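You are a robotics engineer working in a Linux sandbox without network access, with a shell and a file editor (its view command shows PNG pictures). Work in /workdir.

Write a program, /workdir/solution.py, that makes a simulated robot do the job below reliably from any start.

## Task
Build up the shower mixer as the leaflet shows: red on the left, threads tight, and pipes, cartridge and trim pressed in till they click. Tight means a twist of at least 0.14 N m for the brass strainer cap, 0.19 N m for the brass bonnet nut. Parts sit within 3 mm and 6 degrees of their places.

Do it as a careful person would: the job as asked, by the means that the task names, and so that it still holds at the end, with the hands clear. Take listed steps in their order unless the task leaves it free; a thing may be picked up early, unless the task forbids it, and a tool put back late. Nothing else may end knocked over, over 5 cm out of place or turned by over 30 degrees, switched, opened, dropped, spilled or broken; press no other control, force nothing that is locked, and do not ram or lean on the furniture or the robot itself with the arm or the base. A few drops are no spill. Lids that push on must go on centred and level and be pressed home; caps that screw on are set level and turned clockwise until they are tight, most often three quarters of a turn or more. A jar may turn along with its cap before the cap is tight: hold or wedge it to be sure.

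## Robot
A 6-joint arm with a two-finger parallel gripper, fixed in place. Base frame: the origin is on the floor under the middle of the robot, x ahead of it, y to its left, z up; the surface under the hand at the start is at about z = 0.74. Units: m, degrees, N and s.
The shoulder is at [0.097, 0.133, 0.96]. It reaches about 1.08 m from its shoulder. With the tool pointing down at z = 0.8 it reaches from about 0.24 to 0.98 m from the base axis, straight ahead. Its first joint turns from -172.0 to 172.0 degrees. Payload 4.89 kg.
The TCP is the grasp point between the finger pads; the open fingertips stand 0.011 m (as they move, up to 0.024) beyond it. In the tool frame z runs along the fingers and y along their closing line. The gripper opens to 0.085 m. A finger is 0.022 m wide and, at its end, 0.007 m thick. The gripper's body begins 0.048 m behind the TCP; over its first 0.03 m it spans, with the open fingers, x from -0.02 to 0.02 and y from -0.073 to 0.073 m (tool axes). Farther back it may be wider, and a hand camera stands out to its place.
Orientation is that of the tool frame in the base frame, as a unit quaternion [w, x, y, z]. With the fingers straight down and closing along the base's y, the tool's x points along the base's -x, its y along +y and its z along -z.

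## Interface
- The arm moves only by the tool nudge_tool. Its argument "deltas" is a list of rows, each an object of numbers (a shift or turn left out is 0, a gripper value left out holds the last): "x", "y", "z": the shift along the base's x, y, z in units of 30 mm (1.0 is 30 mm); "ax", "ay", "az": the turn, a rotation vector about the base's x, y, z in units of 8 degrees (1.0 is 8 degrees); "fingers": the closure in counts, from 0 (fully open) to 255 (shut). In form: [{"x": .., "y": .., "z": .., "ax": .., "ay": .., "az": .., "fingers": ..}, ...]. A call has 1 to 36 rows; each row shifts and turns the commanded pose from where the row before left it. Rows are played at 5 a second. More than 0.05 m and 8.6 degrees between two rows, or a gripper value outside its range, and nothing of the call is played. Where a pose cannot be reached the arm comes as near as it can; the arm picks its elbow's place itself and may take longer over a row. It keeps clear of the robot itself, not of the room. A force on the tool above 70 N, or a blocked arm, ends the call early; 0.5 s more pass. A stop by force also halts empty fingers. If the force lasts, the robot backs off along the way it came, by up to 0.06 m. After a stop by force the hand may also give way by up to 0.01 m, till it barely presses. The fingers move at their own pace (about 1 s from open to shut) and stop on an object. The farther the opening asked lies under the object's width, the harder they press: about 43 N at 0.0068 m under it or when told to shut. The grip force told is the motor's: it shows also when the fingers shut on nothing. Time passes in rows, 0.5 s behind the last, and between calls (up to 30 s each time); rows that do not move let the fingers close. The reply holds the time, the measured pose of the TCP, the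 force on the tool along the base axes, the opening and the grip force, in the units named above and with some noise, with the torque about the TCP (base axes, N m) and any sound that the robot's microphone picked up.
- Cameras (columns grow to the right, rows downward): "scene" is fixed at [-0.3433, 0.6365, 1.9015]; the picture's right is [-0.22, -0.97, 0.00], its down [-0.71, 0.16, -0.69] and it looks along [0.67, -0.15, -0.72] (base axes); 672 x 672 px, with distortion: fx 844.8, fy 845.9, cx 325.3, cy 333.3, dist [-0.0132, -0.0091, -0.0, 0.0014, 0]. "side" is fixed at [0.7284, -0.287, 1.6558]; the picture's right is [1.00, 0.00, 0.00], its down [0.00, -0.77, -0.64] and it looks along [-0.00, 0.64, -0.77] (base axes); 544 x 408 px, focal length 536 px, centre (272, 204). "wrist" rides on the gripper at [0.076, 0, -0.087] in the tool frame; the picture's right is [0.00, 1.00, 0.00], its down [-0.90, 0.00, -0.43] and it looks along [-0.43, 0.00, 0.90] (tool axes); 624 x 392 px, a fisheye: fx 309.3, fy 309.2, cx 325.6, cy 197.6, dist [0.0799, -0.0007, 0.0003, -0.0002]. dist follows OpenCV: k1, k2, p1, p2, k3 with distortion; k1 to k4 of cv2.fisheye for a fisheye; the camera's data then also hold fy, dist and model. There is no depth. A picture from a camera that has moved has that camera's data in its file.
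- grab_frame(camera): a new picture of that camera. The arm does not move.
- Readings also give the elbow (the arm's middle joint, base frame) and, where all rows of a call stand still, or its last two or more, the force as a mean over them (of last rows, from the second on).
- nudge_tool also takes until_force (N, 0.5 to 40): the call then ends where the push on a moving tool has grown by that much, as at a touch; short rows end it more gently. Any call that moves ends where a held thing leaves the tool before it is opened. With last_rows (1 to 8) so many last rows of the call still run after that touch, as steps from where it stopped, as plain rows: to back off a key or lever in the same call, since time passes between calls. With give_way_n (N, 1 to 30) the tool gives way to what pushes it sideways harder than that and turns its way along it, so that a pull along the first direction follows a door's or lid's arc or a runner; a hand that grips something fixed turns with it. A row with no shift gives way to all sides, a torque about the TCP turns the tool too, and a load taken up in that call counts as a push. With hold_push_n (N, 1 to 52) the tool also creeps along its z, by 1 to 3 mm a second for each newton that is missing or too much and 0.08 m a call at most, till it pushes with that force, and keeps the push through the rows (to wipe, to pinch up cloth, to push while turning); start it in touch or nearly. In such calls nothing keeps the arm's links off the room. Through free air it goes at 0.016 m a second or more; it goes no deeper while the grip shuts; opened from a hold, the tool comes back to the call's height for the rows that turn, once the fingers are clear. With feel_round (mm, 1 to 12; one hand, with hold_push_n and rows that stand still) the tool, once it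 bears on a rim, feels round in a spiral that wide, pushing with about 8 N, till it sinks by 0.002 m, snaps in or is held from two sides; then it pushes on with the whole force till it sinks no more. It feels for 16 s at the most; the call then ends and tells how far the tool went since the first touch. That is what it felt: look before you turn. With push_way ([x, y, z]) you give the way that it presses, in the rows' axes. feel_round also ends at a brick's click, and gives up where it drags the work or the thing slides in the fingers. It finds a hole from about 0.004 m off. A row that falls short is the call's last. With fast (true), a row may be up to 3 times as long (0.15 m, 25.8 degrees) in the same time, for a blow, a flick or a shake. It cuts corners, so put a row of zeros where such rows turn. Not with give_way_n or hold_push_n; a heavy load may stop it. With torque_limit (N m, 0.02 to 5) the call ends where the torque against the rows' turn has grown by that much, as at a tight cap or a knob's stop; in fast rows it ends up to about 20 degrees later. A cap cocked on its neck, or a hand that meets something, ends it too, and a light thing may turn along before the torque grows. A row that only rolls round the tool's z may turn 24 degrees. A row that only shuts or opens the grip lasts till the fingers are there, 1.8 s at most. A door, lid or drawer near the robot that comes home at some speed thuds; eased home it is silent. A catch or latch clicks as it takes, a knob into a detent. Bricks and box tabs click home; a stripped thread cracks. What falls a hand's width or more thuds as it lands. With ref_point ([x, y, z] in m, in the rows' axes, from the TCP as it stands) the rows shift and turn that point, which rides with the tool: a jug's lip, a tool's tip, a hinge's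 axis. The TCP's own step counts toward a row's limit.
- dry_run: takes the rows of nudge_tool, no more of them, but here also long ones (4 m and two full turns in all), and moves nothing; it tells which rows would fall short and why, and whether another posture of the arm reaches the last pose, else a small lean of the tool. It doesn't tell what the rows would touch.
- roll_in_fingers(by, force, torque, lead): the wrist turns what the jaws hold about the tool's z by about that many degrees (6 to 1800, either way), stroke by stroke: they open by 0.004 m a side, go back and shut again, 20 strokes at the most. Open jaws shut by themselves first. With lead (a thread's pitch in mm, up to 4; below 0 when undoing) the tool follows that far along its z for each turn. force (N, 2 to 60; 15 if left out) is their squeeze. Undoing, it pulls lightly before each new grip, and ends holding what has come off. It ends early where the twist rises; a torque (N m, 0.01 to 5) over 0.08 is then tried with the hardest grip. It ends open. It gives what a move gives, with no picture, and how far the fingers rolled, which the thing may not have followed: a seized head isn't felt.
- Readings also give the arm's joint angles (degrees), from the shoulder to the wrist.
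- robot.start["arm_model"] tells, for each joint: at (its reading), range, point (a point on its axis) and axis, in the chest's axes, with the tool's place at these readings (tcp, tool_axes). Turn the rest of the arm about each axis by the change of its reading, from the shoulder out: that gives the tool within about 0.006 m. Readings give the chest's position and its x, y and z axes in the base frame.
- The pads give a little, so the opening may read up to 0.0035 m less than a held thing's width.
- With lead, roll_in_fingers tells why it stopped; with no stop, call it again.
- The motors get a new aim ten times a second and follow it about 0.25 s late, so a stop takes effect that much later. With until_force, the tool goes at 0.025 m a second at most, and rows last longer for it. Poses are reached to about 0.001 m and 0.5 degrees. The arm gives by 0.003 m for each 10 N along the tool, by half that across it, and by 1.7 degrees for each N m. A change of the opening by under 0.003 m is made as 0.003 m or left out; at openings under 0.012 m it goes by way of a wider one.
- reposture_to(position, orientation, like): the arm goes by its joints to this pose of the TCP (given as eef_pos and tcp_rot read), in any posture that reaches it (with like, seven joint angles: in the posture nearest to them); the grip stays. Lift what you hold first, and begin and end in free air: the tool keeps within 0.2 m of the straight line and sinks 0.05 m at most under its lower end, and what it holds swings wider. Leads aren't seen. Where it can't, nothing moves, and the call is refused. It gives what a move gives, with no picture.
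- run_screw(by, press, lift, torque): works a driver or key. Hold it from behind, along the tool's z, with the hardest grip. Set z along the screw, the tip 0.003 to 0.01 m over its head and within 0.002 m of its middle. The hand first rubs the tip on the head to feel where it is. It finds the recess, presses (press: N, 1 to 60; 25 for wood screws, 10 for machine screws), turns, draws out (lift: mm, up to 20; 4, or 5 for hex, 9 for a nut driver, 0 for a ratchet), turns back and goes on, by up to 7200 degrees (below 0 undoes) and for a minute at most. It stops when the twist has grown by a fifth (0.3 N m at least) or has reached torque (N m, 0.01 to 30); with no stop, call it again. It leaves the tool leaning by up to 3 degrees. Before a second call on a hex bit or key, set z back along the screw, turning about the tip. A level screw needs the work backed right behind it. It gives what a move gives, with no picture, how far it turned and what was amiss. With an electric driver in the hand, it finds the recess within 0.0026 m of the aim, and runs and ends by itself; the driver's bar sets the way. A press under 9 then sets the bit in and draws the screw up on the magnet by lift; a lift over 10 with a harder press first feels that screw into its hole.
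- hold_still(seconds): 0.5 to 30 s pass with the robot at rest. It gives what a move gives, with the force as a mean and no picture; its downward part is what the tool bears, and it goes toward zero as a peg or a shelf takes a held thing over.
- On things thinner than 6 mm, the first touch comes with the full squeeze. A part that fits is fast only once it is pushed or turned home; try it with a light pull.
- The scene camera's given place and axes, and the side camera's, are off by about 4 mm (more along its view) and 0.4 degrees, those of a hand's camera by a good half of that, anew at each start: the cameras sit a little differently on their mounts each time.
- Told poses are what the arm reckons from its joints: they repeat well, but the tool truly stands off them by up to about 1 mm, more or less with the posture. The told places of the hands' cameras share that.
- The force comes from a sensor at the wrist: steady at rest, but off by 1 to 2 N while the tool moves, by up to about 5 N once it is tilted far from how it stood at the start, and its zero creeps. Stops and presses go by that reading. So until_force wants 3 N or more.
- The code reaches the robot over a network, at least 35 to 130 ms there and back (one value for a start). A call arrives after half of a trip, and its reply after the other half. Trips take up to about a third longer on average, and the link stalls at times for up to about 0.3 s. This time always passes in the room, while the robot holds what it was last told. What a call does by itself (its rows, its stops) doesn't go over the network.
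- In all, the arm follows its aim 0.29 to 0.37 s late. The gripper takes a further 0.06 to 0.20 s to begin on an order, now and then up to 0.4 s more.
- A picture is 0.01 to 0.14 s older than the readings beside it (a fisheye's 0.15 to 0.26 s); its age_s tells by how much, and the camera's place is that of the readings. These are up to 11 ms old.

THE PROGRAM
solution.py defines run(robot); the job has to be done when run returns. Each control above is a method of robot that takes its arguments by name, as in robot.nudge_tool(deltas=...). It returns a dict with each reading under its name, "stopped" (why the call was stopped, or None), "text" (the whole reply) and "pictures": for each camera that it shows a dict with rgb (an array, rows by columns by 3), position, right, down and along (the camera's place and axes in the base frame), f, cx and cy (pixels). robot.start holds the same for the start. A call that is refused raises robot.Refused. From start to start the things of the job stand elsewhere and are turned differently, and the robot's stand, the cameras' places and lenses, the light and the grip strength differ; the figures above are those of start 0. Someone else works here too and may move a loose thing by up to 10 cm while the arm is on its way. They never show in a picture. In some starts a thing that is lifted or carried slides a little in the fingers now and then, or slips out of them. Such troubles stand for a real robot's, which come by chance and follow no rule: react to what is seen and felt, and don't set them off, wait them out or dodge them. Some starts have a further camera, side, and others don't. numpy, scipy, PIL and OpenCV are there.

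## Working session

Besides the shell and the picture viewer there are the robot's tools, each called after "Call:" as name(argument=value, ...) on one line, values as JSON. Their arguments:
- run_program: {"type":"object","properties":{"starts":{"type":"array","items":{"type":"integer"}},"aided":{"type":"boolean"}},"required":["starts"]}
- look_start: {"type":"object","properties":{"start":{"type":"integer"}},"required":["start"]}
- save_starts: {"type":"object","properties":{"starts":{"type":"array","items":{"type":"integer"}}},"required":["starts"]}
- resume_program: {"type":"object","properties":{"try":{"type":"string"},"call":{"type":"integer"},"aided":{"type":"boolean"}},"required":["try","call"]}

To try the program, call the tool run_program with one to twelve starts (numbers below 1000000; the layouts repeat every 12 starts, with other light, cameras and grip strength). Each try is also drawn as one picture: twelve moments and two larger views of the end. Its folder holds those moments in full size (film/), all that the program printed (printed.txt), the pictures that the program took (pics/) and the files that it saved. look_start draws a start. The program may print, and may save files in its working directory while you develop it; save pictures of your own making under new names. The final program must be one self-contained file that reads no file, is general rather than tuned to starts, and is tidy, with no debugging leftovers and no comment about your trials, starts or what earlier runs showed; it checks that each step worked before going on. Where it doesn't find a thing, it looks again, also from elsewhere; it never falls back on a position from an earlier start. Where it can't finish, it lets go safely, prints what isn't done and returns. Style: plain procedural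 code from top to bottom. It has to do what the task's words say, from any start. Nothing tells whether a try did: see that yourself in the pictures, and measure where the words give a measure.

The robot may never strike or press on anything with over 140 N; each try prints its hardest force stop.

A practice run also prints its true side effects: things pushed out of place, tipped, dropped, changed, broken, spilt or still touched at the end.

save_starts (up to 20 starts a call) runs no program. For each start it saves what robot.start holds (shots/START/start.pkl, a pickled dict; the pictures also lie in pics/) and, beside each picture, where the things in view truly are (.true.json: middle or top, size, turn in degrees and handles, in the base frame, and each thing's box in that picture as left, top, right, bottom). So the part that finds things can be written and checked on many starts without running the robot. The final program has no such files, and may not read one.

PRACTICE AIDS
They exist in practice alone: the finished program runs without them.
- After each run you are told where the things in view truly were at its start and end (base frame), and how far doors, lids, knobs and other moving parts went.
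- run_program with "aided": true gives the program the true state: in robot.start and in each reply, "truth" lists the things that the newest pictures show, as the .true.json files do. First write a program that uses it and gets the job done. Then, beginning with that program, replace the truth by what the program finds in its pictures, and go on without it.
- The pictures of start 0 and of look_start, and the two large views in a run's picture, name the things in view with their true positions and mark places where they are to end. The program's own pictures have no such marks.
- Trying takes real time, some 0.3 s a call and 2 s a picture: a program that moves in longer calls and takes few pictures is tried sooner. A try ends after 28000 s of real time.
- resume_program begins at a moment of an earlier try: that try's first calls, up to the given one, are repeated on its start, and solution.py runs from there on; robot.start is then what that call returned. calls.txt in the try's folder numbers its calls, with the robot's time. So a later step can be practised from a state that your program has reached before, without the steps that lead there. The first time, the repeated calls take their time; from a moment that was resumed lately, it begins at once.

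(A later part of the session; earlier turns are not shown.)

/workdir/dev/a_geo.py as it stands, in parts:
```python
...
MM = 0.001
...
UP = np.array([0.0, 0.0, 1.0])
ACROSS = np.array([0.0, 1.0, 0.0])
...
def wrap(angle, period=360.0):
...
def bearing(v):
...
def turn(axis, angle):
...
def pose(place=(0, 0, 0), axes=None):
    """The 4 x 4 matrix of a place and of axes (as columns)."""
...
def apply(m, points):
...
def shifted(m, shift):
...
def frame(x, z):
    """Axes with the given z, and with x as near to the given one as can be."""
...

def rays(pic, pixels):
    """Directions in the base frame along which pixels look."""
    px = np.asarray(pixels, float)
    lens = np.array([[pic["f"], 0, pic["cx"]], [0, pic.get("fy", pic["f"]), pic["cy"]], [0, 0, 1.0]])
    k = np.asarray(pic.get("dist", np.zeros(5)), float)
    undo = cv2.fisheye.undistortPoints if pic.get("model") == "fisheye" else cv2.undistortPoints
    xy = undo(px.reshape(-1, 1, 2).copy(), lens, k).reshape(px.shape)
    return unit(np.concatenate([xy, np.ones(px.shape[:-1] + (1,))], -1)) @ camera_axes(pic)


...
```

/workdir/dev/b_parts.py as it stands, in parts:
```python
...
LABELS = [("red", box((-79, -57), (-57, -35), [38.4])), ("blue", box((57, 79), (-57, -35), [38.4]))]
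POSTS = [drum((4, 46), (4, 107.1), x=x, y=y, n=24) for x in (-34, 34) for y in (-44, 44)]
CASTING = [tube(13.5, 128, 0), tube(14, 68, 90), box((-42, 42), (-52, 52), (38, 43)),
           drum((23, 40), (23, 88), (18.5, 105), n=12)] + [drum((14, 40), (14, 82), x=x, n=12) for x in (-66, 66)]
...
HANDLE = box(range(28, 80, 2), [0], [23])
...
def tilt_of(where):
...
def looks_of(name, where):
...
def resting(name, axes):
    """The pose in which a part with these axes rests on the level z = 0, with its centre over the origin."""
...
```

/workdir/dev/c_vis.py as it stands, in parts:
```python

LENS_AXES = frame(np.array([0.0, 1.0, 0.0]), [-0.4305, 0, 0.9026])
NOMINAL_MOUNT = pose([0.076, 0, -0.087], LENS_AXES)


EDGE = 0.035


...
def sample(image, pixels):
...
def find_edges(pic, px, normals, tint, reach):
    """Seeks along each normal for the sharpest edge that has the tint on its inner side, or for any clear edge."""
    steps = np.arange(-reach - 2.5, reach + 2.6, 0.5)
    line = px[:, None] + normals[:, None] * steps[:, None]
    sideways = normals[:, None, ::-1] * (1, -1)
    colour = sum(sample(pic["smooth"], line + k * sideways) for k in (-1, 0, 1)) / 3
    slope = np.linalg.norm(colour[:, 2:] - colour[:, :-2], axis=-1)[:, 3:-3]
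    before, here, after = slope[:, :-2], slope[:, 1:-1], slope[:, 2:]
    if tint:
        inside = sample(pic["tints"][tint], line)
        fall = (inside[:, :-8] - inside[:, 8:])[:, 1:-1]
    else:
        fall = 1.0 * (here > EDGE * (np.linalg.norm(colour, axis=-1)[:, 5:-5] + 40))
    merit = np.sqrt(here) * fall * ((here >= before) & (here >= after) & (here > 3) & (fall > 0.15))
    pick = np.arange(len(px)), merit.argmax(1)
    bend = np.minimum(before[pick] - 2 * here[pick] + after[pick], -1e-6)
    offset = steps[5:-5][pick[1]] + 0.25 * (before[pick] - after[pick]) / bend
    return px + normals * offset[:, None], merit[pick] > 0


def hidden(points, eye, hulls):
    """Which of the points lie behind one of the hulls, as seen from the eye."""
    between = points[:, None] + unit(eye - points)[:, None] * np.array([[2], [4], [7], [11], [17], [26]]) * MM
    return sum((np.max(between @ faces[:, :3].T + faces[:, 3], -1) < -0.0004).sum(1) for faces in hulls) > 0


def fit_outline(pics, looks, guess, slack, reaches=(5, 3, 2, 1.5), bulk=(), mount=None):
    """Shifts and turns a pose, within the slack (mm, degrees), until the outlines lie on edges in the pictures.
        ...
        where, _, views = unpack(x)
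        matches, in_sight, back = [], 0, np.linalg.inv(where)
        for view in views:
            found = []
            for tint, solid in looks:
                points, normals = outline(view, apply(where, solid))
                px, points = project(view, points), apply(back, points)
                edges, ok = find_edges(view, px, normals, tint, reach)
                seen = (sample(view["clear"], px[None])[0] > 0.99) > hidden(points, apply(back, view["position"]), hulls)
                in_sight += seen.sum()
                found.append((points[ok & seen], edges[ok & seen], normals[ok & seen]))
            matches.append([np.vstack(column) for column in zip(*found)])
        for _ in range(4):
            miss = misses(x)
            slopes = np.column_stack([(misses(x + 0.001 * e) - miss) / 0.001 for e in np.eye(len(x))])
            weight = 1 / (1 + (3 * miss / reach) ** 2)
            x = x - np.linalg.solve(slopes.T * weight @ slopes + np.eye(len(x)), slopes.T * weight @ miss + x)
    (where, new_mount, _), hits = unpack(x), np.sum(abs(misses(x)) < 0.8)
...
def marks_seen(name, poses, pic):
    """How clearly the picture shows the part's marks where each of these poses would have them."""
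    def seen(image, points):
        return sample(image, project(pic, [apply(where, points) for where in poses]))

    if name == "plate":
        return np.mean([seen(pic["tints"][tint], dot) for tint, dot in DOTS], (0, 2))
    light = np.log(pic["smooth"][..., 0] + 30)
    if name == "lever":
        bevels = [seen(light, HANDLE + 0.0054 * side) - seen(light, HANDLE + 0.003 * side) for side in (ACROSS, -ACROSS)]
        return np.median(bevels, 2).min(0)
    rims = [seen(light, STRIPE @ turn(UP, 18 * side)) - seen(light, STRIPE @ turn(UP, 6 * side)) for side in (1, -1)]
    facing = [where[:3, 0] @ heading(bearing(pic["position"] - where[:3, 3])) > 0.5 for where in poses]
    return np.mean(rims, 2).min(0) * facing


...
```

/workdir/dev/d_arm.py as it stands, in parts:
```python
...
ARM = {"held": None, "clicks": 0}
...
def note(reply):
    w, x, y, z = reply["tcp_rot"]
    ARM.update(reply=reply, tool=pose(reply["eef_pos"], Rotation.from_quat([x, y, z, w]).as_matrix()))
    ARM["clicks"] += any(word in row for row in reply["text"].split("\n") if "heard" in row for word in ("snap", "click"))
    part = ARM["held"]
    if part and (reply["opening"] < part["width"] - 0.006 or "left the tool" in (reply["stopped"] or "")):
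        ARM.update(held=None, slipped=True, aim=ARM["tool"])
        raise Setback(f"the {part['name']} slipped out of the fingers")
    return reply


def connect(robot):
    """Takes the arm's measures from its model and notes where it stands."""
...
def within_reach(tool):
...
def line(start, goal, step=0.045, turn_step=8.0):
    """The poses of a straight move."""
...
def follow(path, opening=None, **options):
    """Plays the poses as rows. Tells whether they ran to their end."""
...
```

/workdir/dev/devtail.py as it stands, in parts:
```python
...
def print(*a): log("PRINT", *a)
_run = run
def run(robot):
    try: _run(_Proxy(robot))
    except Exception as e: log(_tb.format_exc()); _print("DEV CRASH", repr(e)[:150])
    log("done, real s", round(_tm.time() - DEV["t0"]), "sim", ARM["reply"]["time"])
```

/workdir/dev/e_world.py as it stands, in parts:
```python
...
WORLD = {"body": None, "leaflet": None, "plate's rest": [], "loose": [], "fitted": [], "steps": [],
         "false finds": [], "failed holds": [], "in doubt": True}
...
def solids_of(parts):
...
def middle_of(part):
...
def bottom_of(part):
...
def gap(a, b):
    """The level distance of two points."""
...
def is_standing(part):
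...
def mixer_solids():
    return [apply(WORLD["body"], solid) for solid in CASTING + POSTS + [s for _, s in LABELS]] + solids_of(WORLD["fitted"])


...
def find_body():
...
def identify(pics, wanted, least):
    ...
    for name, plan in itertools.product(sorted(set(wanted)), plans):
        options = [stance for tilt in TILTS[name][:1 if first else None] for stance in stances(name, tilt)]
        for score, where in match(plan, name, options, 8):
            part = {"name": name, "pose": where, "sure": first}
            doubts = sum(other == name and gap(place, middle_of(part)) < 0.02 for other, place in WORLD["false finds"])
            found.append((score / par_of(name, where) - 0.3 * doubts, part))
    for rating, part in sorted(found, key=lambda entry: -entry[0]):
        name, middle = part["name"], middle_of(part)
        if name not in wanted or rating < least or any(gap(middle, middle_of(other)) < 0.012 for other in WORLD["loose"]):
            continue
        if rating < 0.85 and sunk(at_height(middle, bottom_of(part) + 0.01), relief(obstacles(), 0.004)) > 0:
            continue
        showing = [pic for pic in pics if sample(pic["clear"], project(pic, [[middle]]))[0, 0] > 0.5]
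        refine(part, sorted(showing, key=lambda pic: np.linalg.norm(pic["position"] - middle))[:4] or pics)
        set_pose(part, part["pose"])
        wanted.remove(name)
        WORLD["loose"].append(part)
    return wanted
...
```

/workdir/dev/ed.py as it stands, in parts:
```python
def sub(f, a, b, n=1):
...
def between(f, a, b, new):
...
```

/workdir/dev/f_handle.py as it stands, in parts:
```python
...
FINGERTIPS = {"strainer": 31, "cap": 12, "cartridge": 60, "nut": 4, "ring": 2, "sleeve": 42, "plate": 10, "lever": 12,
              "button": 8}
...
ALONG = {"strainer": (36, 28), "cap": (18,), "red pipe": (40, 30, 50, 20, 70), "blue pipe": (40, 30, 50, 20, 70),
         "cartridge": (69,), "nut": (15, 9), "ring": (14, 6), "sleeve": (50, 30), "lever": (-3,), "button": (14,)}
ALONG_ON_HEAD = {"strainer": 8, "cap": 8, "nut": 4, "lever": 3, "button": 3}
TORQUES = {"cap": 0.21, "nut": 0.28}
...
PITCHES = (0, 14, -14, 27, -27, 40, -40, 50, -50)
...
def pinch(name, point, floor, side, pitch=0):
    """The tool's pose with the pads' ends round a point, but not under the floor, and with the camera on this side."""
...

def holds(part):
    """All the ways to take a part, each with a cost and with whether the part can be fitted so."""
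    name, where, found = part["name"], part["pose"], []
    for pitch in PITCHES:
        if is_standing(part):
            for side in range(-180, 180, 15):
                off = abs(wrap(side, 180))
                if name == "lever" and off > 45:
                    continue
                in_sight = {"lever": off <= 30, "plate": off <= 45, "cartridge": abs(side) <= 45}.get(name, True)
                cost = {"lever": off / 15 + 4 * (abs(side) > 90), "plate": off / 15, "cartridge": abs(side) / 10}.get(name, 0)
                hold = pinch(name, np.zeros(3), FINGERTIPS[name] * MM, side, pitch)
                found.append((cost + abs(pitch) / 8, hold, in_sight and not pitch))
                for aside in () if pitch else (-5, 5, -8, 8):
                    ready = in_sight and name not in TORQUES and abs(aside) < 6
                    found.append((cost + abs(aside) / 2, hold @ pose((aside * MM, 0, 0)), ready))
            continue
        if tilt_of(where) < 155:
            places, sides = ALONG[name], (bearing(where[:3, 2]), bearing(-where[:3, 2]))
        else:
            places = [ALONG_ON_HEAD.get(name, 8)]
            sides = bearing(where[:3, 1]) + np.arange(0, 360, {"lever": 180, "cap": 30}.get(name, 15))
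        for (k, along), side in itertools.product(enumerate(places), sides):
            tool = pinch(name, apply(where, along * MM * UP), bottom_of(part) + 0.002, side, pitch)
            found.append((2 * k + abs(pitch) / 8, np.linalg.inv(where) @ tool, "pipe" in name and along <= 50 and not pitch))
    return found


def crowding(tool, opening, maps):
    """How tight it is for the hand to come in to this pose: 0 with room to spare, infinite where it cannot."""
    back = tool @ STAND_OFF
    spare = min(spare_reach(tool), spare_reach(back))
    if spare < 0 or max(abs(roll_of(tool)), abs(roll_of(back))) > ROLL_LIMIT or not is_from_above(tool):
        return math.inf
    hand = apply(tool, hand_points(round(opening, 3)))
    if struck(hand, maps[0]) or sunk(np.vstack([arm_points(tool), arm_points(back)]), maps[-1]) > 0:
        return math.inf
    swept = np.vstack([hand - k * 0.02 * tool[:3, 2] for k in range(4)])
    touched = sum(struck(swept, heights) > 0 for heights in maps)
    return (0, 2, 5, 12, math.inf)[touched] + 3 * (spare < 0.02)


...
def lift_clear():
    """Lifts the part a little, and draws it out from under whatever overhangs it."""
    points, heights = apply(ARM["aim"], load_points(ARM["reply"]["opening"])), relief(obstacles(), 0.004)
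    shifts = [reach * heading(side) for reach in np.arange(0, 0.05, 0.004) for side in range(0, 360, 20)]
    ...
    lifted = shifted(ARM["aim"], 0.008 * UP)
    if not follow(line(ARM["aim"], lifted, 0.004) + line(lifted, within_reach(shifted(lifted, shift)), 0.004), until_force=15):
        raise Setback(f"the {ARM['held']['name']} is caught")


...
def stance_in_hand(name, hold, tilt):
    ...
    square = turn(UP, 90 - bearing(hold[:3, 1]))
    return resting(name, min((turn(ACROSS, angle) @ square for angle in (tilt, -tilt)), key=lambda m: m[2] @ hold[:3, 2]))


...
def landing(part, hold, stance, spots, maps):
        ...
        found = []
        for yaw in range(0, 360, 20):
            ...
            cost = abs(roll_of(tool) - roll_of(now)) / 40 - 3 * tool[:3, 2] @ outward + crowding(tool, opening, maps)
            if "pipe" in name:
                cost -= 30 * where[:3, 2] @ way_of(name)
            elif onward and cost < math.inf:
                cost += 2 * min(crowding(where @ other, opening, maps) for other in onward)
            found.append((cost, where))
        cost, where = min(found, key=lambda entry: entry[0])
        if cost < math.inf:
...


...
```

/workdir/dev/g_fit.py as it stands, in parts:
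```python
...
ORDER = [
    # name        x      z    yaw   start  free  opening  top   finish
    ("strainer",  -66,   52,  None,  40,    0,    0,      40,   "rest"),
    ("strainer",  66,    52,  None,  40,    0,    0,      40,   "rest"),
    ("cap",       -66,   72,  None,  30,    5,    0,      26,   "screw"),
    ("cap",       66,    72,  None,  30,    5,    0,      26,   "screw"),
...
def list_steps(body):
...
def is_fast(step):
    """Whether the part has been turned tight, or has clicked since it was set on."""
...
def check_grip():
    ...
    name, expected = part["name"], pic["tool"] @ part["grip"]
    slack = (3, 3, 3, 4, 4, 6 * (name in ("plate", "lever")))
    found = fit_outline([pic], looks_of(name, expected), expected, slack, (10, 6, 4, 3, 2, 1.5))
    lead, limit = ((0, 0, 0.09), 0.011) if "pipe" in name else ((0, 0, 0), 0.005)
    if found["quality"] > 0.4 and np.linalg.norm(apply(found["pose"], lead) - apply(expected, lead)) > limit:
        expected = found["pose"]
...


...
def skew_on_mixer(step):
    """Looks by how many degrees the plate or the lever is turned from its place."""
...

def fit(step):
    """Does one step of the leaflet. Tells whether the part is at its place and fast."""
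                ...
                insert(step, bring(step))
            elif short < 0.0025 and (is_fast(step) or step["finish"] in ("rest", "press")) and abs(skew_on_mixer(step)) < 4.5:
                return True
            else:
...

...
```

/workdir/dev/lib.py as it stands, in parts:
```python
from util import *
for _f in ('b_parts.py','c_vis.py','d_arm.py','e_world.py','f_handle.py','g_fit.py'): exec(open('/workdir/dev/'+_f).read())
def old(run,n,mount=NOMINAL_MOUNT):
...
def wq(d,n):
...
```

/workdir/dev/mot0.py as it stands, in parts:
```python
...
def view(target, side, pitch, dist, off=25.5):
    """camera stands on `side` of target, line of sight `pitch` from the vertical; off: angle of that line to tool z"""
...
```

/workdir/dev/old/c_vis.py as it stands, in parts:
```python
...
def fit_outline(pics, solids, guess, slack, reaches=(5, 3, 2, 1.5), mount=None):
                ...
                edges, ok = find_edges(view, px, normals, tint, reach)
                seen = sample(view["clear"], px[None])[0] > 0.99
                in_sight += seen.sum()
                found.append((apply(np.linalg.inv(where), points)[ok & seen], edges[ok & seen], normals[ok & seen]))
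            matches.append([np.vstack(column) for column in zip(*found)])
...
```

```bash
cd /workdir/dev; cat > t38.py <<'E'
from lib import *
import os,collections,time
rows=pickle.load(open('inhand.pkl','rb'))
by=collections.defaultdict(list)
cnt=collections.Counter()
def look(name,p,G):
    looks=looks_of(name,G);out=[]
    for slack in ((3,3,3,4,4),(0.5,0.5,4,2,2),(0.2,0.2,4,0.5,0.5)):
        f=fit_outline([p],looks,G,(*slack,6*(name in('plate','lever'))),(10,6,4,3,2,1.5))
        out.append((f['quality'],*((G-f['pose'])[:3,3]/MM)))
    return out
for d,n,name,e,t in rows[::-1]:
    if np.linalg.norm(e)>2.2 : continue
    p=wq(d,n);G=p['tool']@p['held']['grip']
    by[name].append([look(name,p,shifted(G,s*MM*UP)) for s in (0,4,8)])
pickle.dump(dict(by),open('scan.pkl','wb'))
E
time python t38.py; cat > t39.py <<'E'
import pickle,numpy as np
by=pickle.load(open('scan.pkl','rb'))
for var,Q,L in ((0,.4,5),(1,.4,3),(2,.4,3),(2,.5,3)):
  print(var,Q,L)
  for k,v in by.items():
    v=np.array(v);s=''
    for j,sl in enumerate((0,4,8)):
        q=v[:,j,var,0];z=v[:,j,var,1:]
        take=np.where(((np.linalg.norm(z,axis=1)>L)&(q>Q))[:,None],z,0);err=np.linalg.norm(take-[0,0,sl],axis=1)
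        s+=f' | {sl}: ok {np.mean(abs(err)<2.3):.2f} worst {err.max():4.1f}'
    print(f'  {k:10s}',len(v),s)
E
python t39.py
```

```text
0 0.4 5
  button     20  | 0: ok 1.00 worst  0.0 | 4: ok 0.00 worst  4.0 | 8: ok 0.00 worst  8.0
  lever      23  | 0: ok 1.00 worst  0.0 | 4: ok 0.00 worst  4.0 | 8: ok 0.35 worst  8.0
  plate      22  | 0: ok 1.00 worst  0.0 | 4: ok 0.05 worst  4.0 | 8: ok 1.00 worst  1.1
  sleeve     23  | 0: ok 1.00 worst  0.0 | 4: ok 0.00 worst  4.0 | 8: ok 0.00 worst  8.0
  ring       23  | 0: ok 1.00 worst  0.0 | 4: ok 0.09 worst  4.0 | 8: ok 1.00 worst  2.2
  nut        24  | 0: ok 1.00 worst  0.0 | 4: ok 0.08 worst  4.0 | 8: ok 0.25 worst  8.0
  blue pipe  40  | 0: ok 1.00 worst  0.0 | 4: ok 0.03 worst  4.0 | 8: ok 0.65 worst  8.0
  red pipe   45  | 0: ok 0.82 worst  5.9 | 4: ok 0.00 worst  4.0 | 8: ok 0.40 worst  8.0
  cap        74  | 0: ok 0.99 worst 11.8 | 4: ok 0.00 worst 12.1 | 8: ok 0.08 worst 12.3
  strainer   74  | 0: ok 1.00 worst  0.0 | 4: ok 0.00 worst  4.0 | 8: ok 0.05 worst  8.0
  cartridge  33  | 0: ok 1.00 worst  0.0 | 4: ok 0.00 worst  4.0 | 8: ok 0.24 worst  8.0
1 0.4 3
  button     20  | 0: ok 1.00 worst  0.0 | 4: ok 0.05 worst  4.0 | 8: ok 0.05 worst  8.0
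  lever      23  | 0: ok 1.00 worst  0.0 | 4: ok 0.52 worst  4.0 | 8: ok 0.43 worst  8.0
  plate      22  | 0: ok 1.00 worst  0.0 | 4: ok 1.00 worst  1.1 | 8: ok 1.00 worst  1.1
  sleeve     23  | 0: ok 1.00 worst  0.0 | 4: ok 0.22 worst  4.0 | 8: ok 0.00 worst  8.0
  ring       23  | 0: ok 1.00 worst  0.0 | 4: ok 0.96 worst  4.0 | 8: ok 1.00 worst  2.2
  nut        24  | 0: ok 1.00 worst  0.0 | 4: ok 0.25 worst  4.0 | 8: ok 0.29 worst  8.0
  blue pipe  40  | 0: ok 0.75 worst  4.2 | 4: ok 0.65 worst  4.0 | 8: ok 0.65 worst  5.0
  red pipe   45  | 0: ok 0.71 worst  4.8 | 4: ok 0.40 worst  4.0 | 8: ok 0.40 worst  8.0
  cap        74  | 0: ok 1.00 worst  0.0 | 4: ok 0.19 worst  4.0 | 8: ok 0.22 worst  8.0
  strainer   74  | 0: ok 1.00 worst  0.0 | 4: ok 0.35 worst  4.0 | 8: ok 0.22 worst  8.0
  cartridge  33  | 0: ok 1.00 worst  0.0 | 4: ok 0.21 worst  4.0 | 8: ok 0.39 worst  8.0
2 0.4 3
  button     20  | 0: ok 1.00 worst  0.0 | 4: ok 0.05 worst  4.0 | 8: ok 0.05 worst  8.0
  lever      23  | 0: ok 1.00 worst  0.0 | 4: ok 0.26 worst  4.0 | 8: ok 0.26 worst  8.0
  plate      22  | 0: ok 1.00 worst  0.0 | 4: ok 1.00 worst  1.0 | 8: ok 1.00 worst  1.0
  sleeve     23  | 0: ok 1.00 worst  0.0 | 4: ok 0.17 worst  4.0 | 8: ok 0.04 worst  8.0
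  ring       23  | 0: ok 1.00 worst  0.0 | 4: ok 0.96 worst  4.0 | 8: ok 1.00 worst  2.2
  nut        24  | 0: ok 1.00 worst  0.0 | 4: ok 0.25 worst  4.0 | 8: ok 0.21 worst  8.0
  blue pipe  40  | 0: ok 0.93 worst  4.2 | 4: ok 0.50 worst  4.0 | 8: ok 0.75 worst  4.6
  red pipe   45  | 0: ok 1.00 worst  0.0 | 4: ok 0.60 worst  4.0 | 8: ok 0.80 worst  8.0
  cap        74  | 0: ok 1.00 worst  0.0 | 4: ok 0.19 worst  4.0 | 8: ok 0.16 worst  8.0
  strainer   74  | 0: ok 1.00 worst  0.0 | 4: ok 0.42 worst  4.0 | 8: ok 0.28 worst  8.0
  cartridge  33  | 0: ok 1.00 worst  0.0 | 4: ok 0.88 worst  4.0 | 8: ok 0.48 worst  8.0
2 0.5 3
  button     20  | 0: ok 1.00 worst  0.0 | 4: ok 0.05 worst  4.0 | 8: ok 0.05 worst  8.0
  lever      23  | 0: ok 1.00 worst  0.0 | 4: ok 0.00 worst  4.0 | 8: ok 0.00 worst  8.0
  plate      22  | 0: ok 1.00 worst  0.0 | 4: ok 1.00 worst  1.0 | 8: ok 1.00 worst  1.0
  sleeve     23  | 0: ok 1.00 worst  0.0 | 4: ok 0.09 worst  4.0 | 8: ok 0.00 worst  8.0
  ring       23  | 0: ok 1.00 worst  0.0 | 4: ok 0.96 worst  4.0 | 8: ok 1.00 worst  2.2
  nut        24  | 0: ok 1.00 worst  0.0 | 4: ok 0.08 worst  4.0 | 8: ok 0.08 worst  8.0
  blue pipe  40  | 0: ok 0.93 worst  4.2 | 4: ok 0.33 worst  4.0 | 8: ok 0.38 worst  8.0
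  red pipe   45  | 0: ok 1.00 worst  0.0 | 4: ok 0.53 worst  4.0 | 8: ok 0.67 worst  8.0
  cap        74  | 0: ok 1.00 worst  0.0 | 4: ok 0.05 worst  4.0 | 8: ok 0.05 worst  8.0
  strainer   74  | 0: ok 1.00 worst  0.0 | 4: ok 0.26 worst  4.0 | 8: ok 0.19 worst  8.0
  cartridge  33  | 0: ok 1.00 worst  0.0 | 4: ok 0.76 worst  4.0 | 8: ok 0.45 worst  8.0
real	1m6.346s
user	1m6.259s
sys	0m0.139s
```

```bash
cd /workdir/dev; cat > e.py <<'E'
from ed import *
sub('g_fit.py','''    slack = (3, 3, 3, 4, 4, 6 * (name in ("plate", "lever")))
    found = fit_outline([pic], looks_of(name, expected), expected, slack, (10, 6, 4, 3, 2, 1.5))
    lead, limit = ((0, 0, 0.09), 0.011) if "pipe" in name else ((0, 0, 0), 0.005)
''','''    if "pipe" in name:
        slack, lead, limit = (3, 3, 3, 4, 4, 0), 0.09 * UP, 0.011
    else:
        slack, lead, limit = (0.2, 0.2, 4, 0.5, 0.5, 6 * (name in ("plate", "lever"))), 0 * UP, 0.003
    found = fit_outline([pic], looks_of(name, expected), expected, slack, (10, 6, 4, 3, 2, 1.5))
''')
E
python e.py; cat ed.py; cat a_geo.py b_parts.py c_vis.py d_arm.py e_world.py f_handle.py g_fit.py > /tmp/all.py; awk 'length>120 {print FILENAME":"FNR": "length}' [a-g]_*.py; python - <<'E'
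import ast,re,collections
src=open('/tmp/all.py').read();t=ast.parse(src)
names=[n.name for n in t.body if isinstance(n,(ast.FunctionDef,ast.ClassDef))]
for n in t.body:
    if isinstance(n,ast.Assign):
        for x in ast.walk(n.targets[0]):
            if isinstance(x,ast.Name): names.append(x.id)
use=collections.Counter(x.id for x in ast.walk(t) if isinstance(x,ast.Name) and isinstance(x.ctx,ast.Load))
print([n for n in names if use[n]==0]);print([n for n,c in collections.Counter(names).items() if c>1])
E
python -m pyflakes /tmp/all.py 2>&1 | head
```

```text
def sub(f, a, b, n=1):
    s = open(f).read(); assert a in s, (f, a); open(f, 'w').write(s.replace(a, b, n))
def between(f, a, b, new):
    s = open(f).read(); i = s.index(a); j = s.index(b, i) if b else len(s); open(f, 'w').write(s[:i] + new + s[j:])
c_vis.py:120: 121
c_vis.py:142: 121
d_arm.py:18: 122
e_world.py:37: 123
e_world.py:202: 122
f_handle.py:38: 126
f_handle.py:52: 125
f_handle.py:129: 127
f_handle.py:150: 122
g_fit.py:291: 126
['on_level', 'run']
[]
python3.13: No module named pyflakes
```

```bash
cd /workdir/dev; grep -n "rays(\|on_level(" *.py | grep -v "^t[0-9]\|^x" | cut -c1-100; head -8 util.py; cat > e.py <<'E'
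from ed import *
between('a_geo.py','\n\ndef rays(pic',None,'')
sub('c_vis.py','''                seen = (sample(view["clear"], px[None])[0] > 0.99) > hidden(points, apply(back, view["position"]), hulls)
''','''                seen = sample(view["clear"], px[None])[0] > 0.99
                seen &= ~hidden(points, apply(back, view["position"]), hulls)
''')
sub('c_vis.py','''    return sum((np.max(between @ faces[:, :3].T + faces[:, 3], -1) < -0.0004).sum(1) for faces in hulls) > 0
''','''    inside = [np.max(between @ faces[:, :3].T + faces[:, 3], -1) < -0.0004 for faces in hulls]
    return np.any(inside, (0, 2)) if hulls else np.zeros(len(points), bool)
''')
sub('c_vis.py','''        bevels = [seen(light, HANDLE + 0.0054 * side) - seen(light, HANDLE + 0.003 * side) for side in (ACROSS, -ACROSS)]
''','''        bevels = [seen(light, HANDLE + 0.0054 * out) - seen(light, HANDLE + 0.003 * out) for out in (ACROSS, -ACROSS)]
''')
sub('c_vis.py','''NOMINAL_MOUNT = pose([0.076, 0, -0.087], LENS_AXES)


EDGE = 0.035
''','''NOMINAL_MOUNT = pose([0.076, 0, -0.087], LENS_AXES)
LEAST_CONTRAST = 0.035
''')
sub('c_vis.py','here > EDGE *','here > LEAST_CONTRAST *')
sub('c_vis.py','LENS_AXES = frame(','# Seeing. A picture is a camera\'s reply, with its tints and a mask of the pixels that are clear to use.\n\nLENS_AXES = frame(')
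sub('d_arm.py','''    ARM["clicks"] += any(word in row for row in reply["text"].split("\\n") if "heard" in row for word in ("snap", "click"))
''','''    ARM["clicks"] += any("heard" in row and ("snap" in row or "click" in row) for row in reply["text"].split("\\n"))
''')
sub('e_world.py','''    return [apply(WORLD["body"], solid) for solid in CASTING + POSTS + [s for _, s in LABELS]] + solids_of(WORLD["fitted"])
''','''    fixed = CASTING + POSTS + [solid for _, solid in LABELS]
    return [apply(WORLD["body"], solid) for solid in fixed] + solids_of(WORLD["fitted"])
''')
sub('e_world.py','''        if name not in wanted or rating < least or any(gap(middle, middle_of(other)) < 0.012 for other in WORLD["loose"]):
''','''        taken = any(gap(middle, middle_of(other)) < 0.012 for other in WORLD["loose"])
        if name not in wanted or rating < least or taken:
''')
between('f_handle.py','def holds(part):','def crowding(','''def standing_holds(name):
    """The ways to take a standing part. Only a straight hold, with any marks in the camera's sight, does to fit it."""
    found = []
    for pitch, side in itertools.product(PITCHES, range(-180, 180, 15)):
        off = abs(wrap(side, 180))
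        if name == "lever" and off > 45:
            continue
        in_sight = {"lever": off <= 30, "plate": off <= 45, "cartridge": abs(side) <= 45}.get(name, True)
        cost = {"lever": off / 15 + 4 * (abs(side) > 90), "plate": off / 15, "cartridge": abs(side) / 10}.get(name, 0)
        floor = max(FINGERTIPS[name] - abs(pitch) / 8, 9 if name == "plate" else 2)
        hold = pinch(name, np.zeros(3), floor * MM, side, pitch)
        found.append((cost + abs(pitch) / 8, hold, in_sight and not pitch))
        for aside in () if pitch else (-5, 5, -8, 8):
            ready = in_sight and name not in TORQUES and abs(aside) < 6
            found.append((cost + abs(aside) / 2, hold @ pose((aside * MM, 0, 0)), ready))
    return found


def holds(part):
    """All the ways to take a part, each with a cost and with whether the part can be fitted so."""
    name, where, found = part["name"], part["pose"], []
    if is_standing(part):
        return standing_holds(name)
    if tilt_of(where) < 155:
        places, sides = ALONG[name], (bearing(where[:3, 2]), bearing(-where[:3, 2]))
    else:
        places = [ALONG_ON_HEAD.get(name, 8)]
        sides = bearing(where[:3, 1]) + np.arange(0, 360, {"lever": 180, "cap": 30}.get(name, 15))
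    for pitch, (k, along), side in itertools.product(PITCHES, enumerate(places), sides):
        tool = pinch(name, apply(where, along * MM * UP), bottom_of(part) + 0.002, side, pitch)
        ready = "pipe" in name and along <= 50 and not pitch
        found.append((2 * k + abs(pitch) / 8, np.linalg.inv(where) @ tool, ready))
    return found


''')
sub('f_handle.py','''    if not follow(line(ARM["aim"], lifted, 0.004) + line(lifted, within_reach(shifted(lifted, shift)), 0.004), until_force=15):
''','''    path = line(ARM["aim"], lifted, 0.004) + line(lifted, within_reach(shifted(lifted, shift)), 0.004)
    if not follow(path, until_force=15):
''')
sub('f_handle.py','''    return resting(name, min((turn(ACROSS, angle) @ square for angle in (tilt, -tilt)), key=lambda m: m[2] @ hold[:3, 2]))
''','''    options = [turn(ACROSS, angle) @ square for angle in (tilt, -tilt)]
    return resting(name, min(options, key=lambda axes: axes[2] @ hold[:3, 2]))
''')
sub('g_fit.py','''def fit(step):''','''def is_home(step, short):
    """Whether a part that is this far short of its place counts as fitted."""
    holding = is_fast(step) or step["finish"] in ("rest", "press")
    return short < 0.0025 and holding and abs(skew_on_mixer(step)) < 4.5


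def fit(step):''')
sub('g_fit.py','''            elif short < 0.0025 and (is_fast(step) or step["finish"] in ("rest", "press")) and abs(skew_on_mixer(step)) < 4.5:
''','''            elif is_home(step, short):
''')
between('g_fit.py','def run(robot):',None,'''def assemble():
    if not find_body():
        print("The mixer's body is nowhere to be seen.")
        return
    WORLD["steps"] = list_steps(WORLD["body"])
    for step in WORLD["steps"]:
        if not fit(step):
            return
        WORLD["fitted"].append(step)


def run(robot):
    connect(robot)
    for stage in (assemble, stand_clear):
        try:
            stage()
        except (Setback, robot.Refused) as setback:
            print(f"Stopped: {setback}.")
    if len(WORLD["fitted"]) < len(ORDER):
        print("Not fitted:", ", ".join(name for name, *_ in ORDER[len(WORLD["fitted"]):]))
''')
E
python e.py; awk 'length>120 {print FILENAME":"FNR": "length}' [a-g]_*.py; ./build.sh devtail.py; tail -5 a_geo.py
```

```text
a_geo.py:110:def rays(pic, pixels):
a_geo.py:120:def on_level(pic, pixels, z):
a_geo.py:121:    d = rays(pic, pixels)
geo.py:69:def rays(pic, pixels):
geo.py:79:def on_level(pic, pixels, z):
geo.py:80:    d = rays(pic, pixels)
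util.py:18:        d=rays(p,x);M=np.eye(3)-np.outer(d,d);A+=M;b+=M@p['position']
vis0.py:21:    c = on_level(pic, np.array(np.unravel_index(brass.argmax(), brass.shape)[::-1], float
import json, pickle, glob, os
from a_geo import *
from PIL import Image
np.set_printoptions(precision=4, suppress=True, linewidth=160)
def start(i): return pickle.load(open(f'/workdir/shots/{i}/start.pkl','rb'))
def truth(i):
    seen={}
    for f in glob.glob(f'/workdir/shots/{i}/pics/*.true.json'):
1615 ../solution.py
            r2 = x * x + y * y
            s = 1 + r2 * (k[0] + r2 * (k[1] + r2 * k[4]))
            x, y = (x * s + 2 * k[2] * x * y + k[3] * (r2 + 2 * x * x),
                    y * s + k[2] * (r2 + 2 * y * y) + 2 * k[3] * x * y)
    return np.stack([pic["cx"] + pic["f"] * x, pic["cy"] + pic.get("fy", pic["f"]) * y], -1)
```

```bash
cd /workdir/dev; mkdir -p old/v26; cp [a-g]_*.py old/v26/; timeout 200 python t17.py 12 2>&1 | tail -5; du -sh ../runs; df -h /workdir | tail -1
```

```text
12 34 strainer(t14,c4)->[0.24,-0.12]t14 cap(t0,c3) cartridge(t40,c5)->[-0.26,-0.18]t50 cartridge(t0,c3) ring(t14,c2)->[0.3,0.02]t14 sleeve(t27,c3)->[0.32,0.0]t27 plate(t30,c4)->[-0.36,-0.06]t27 lever(t27,c7)->[0.32,-0.12]t27
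3.6G	../runs
/dev/vda        252G  5.1G   77G   7% /
```

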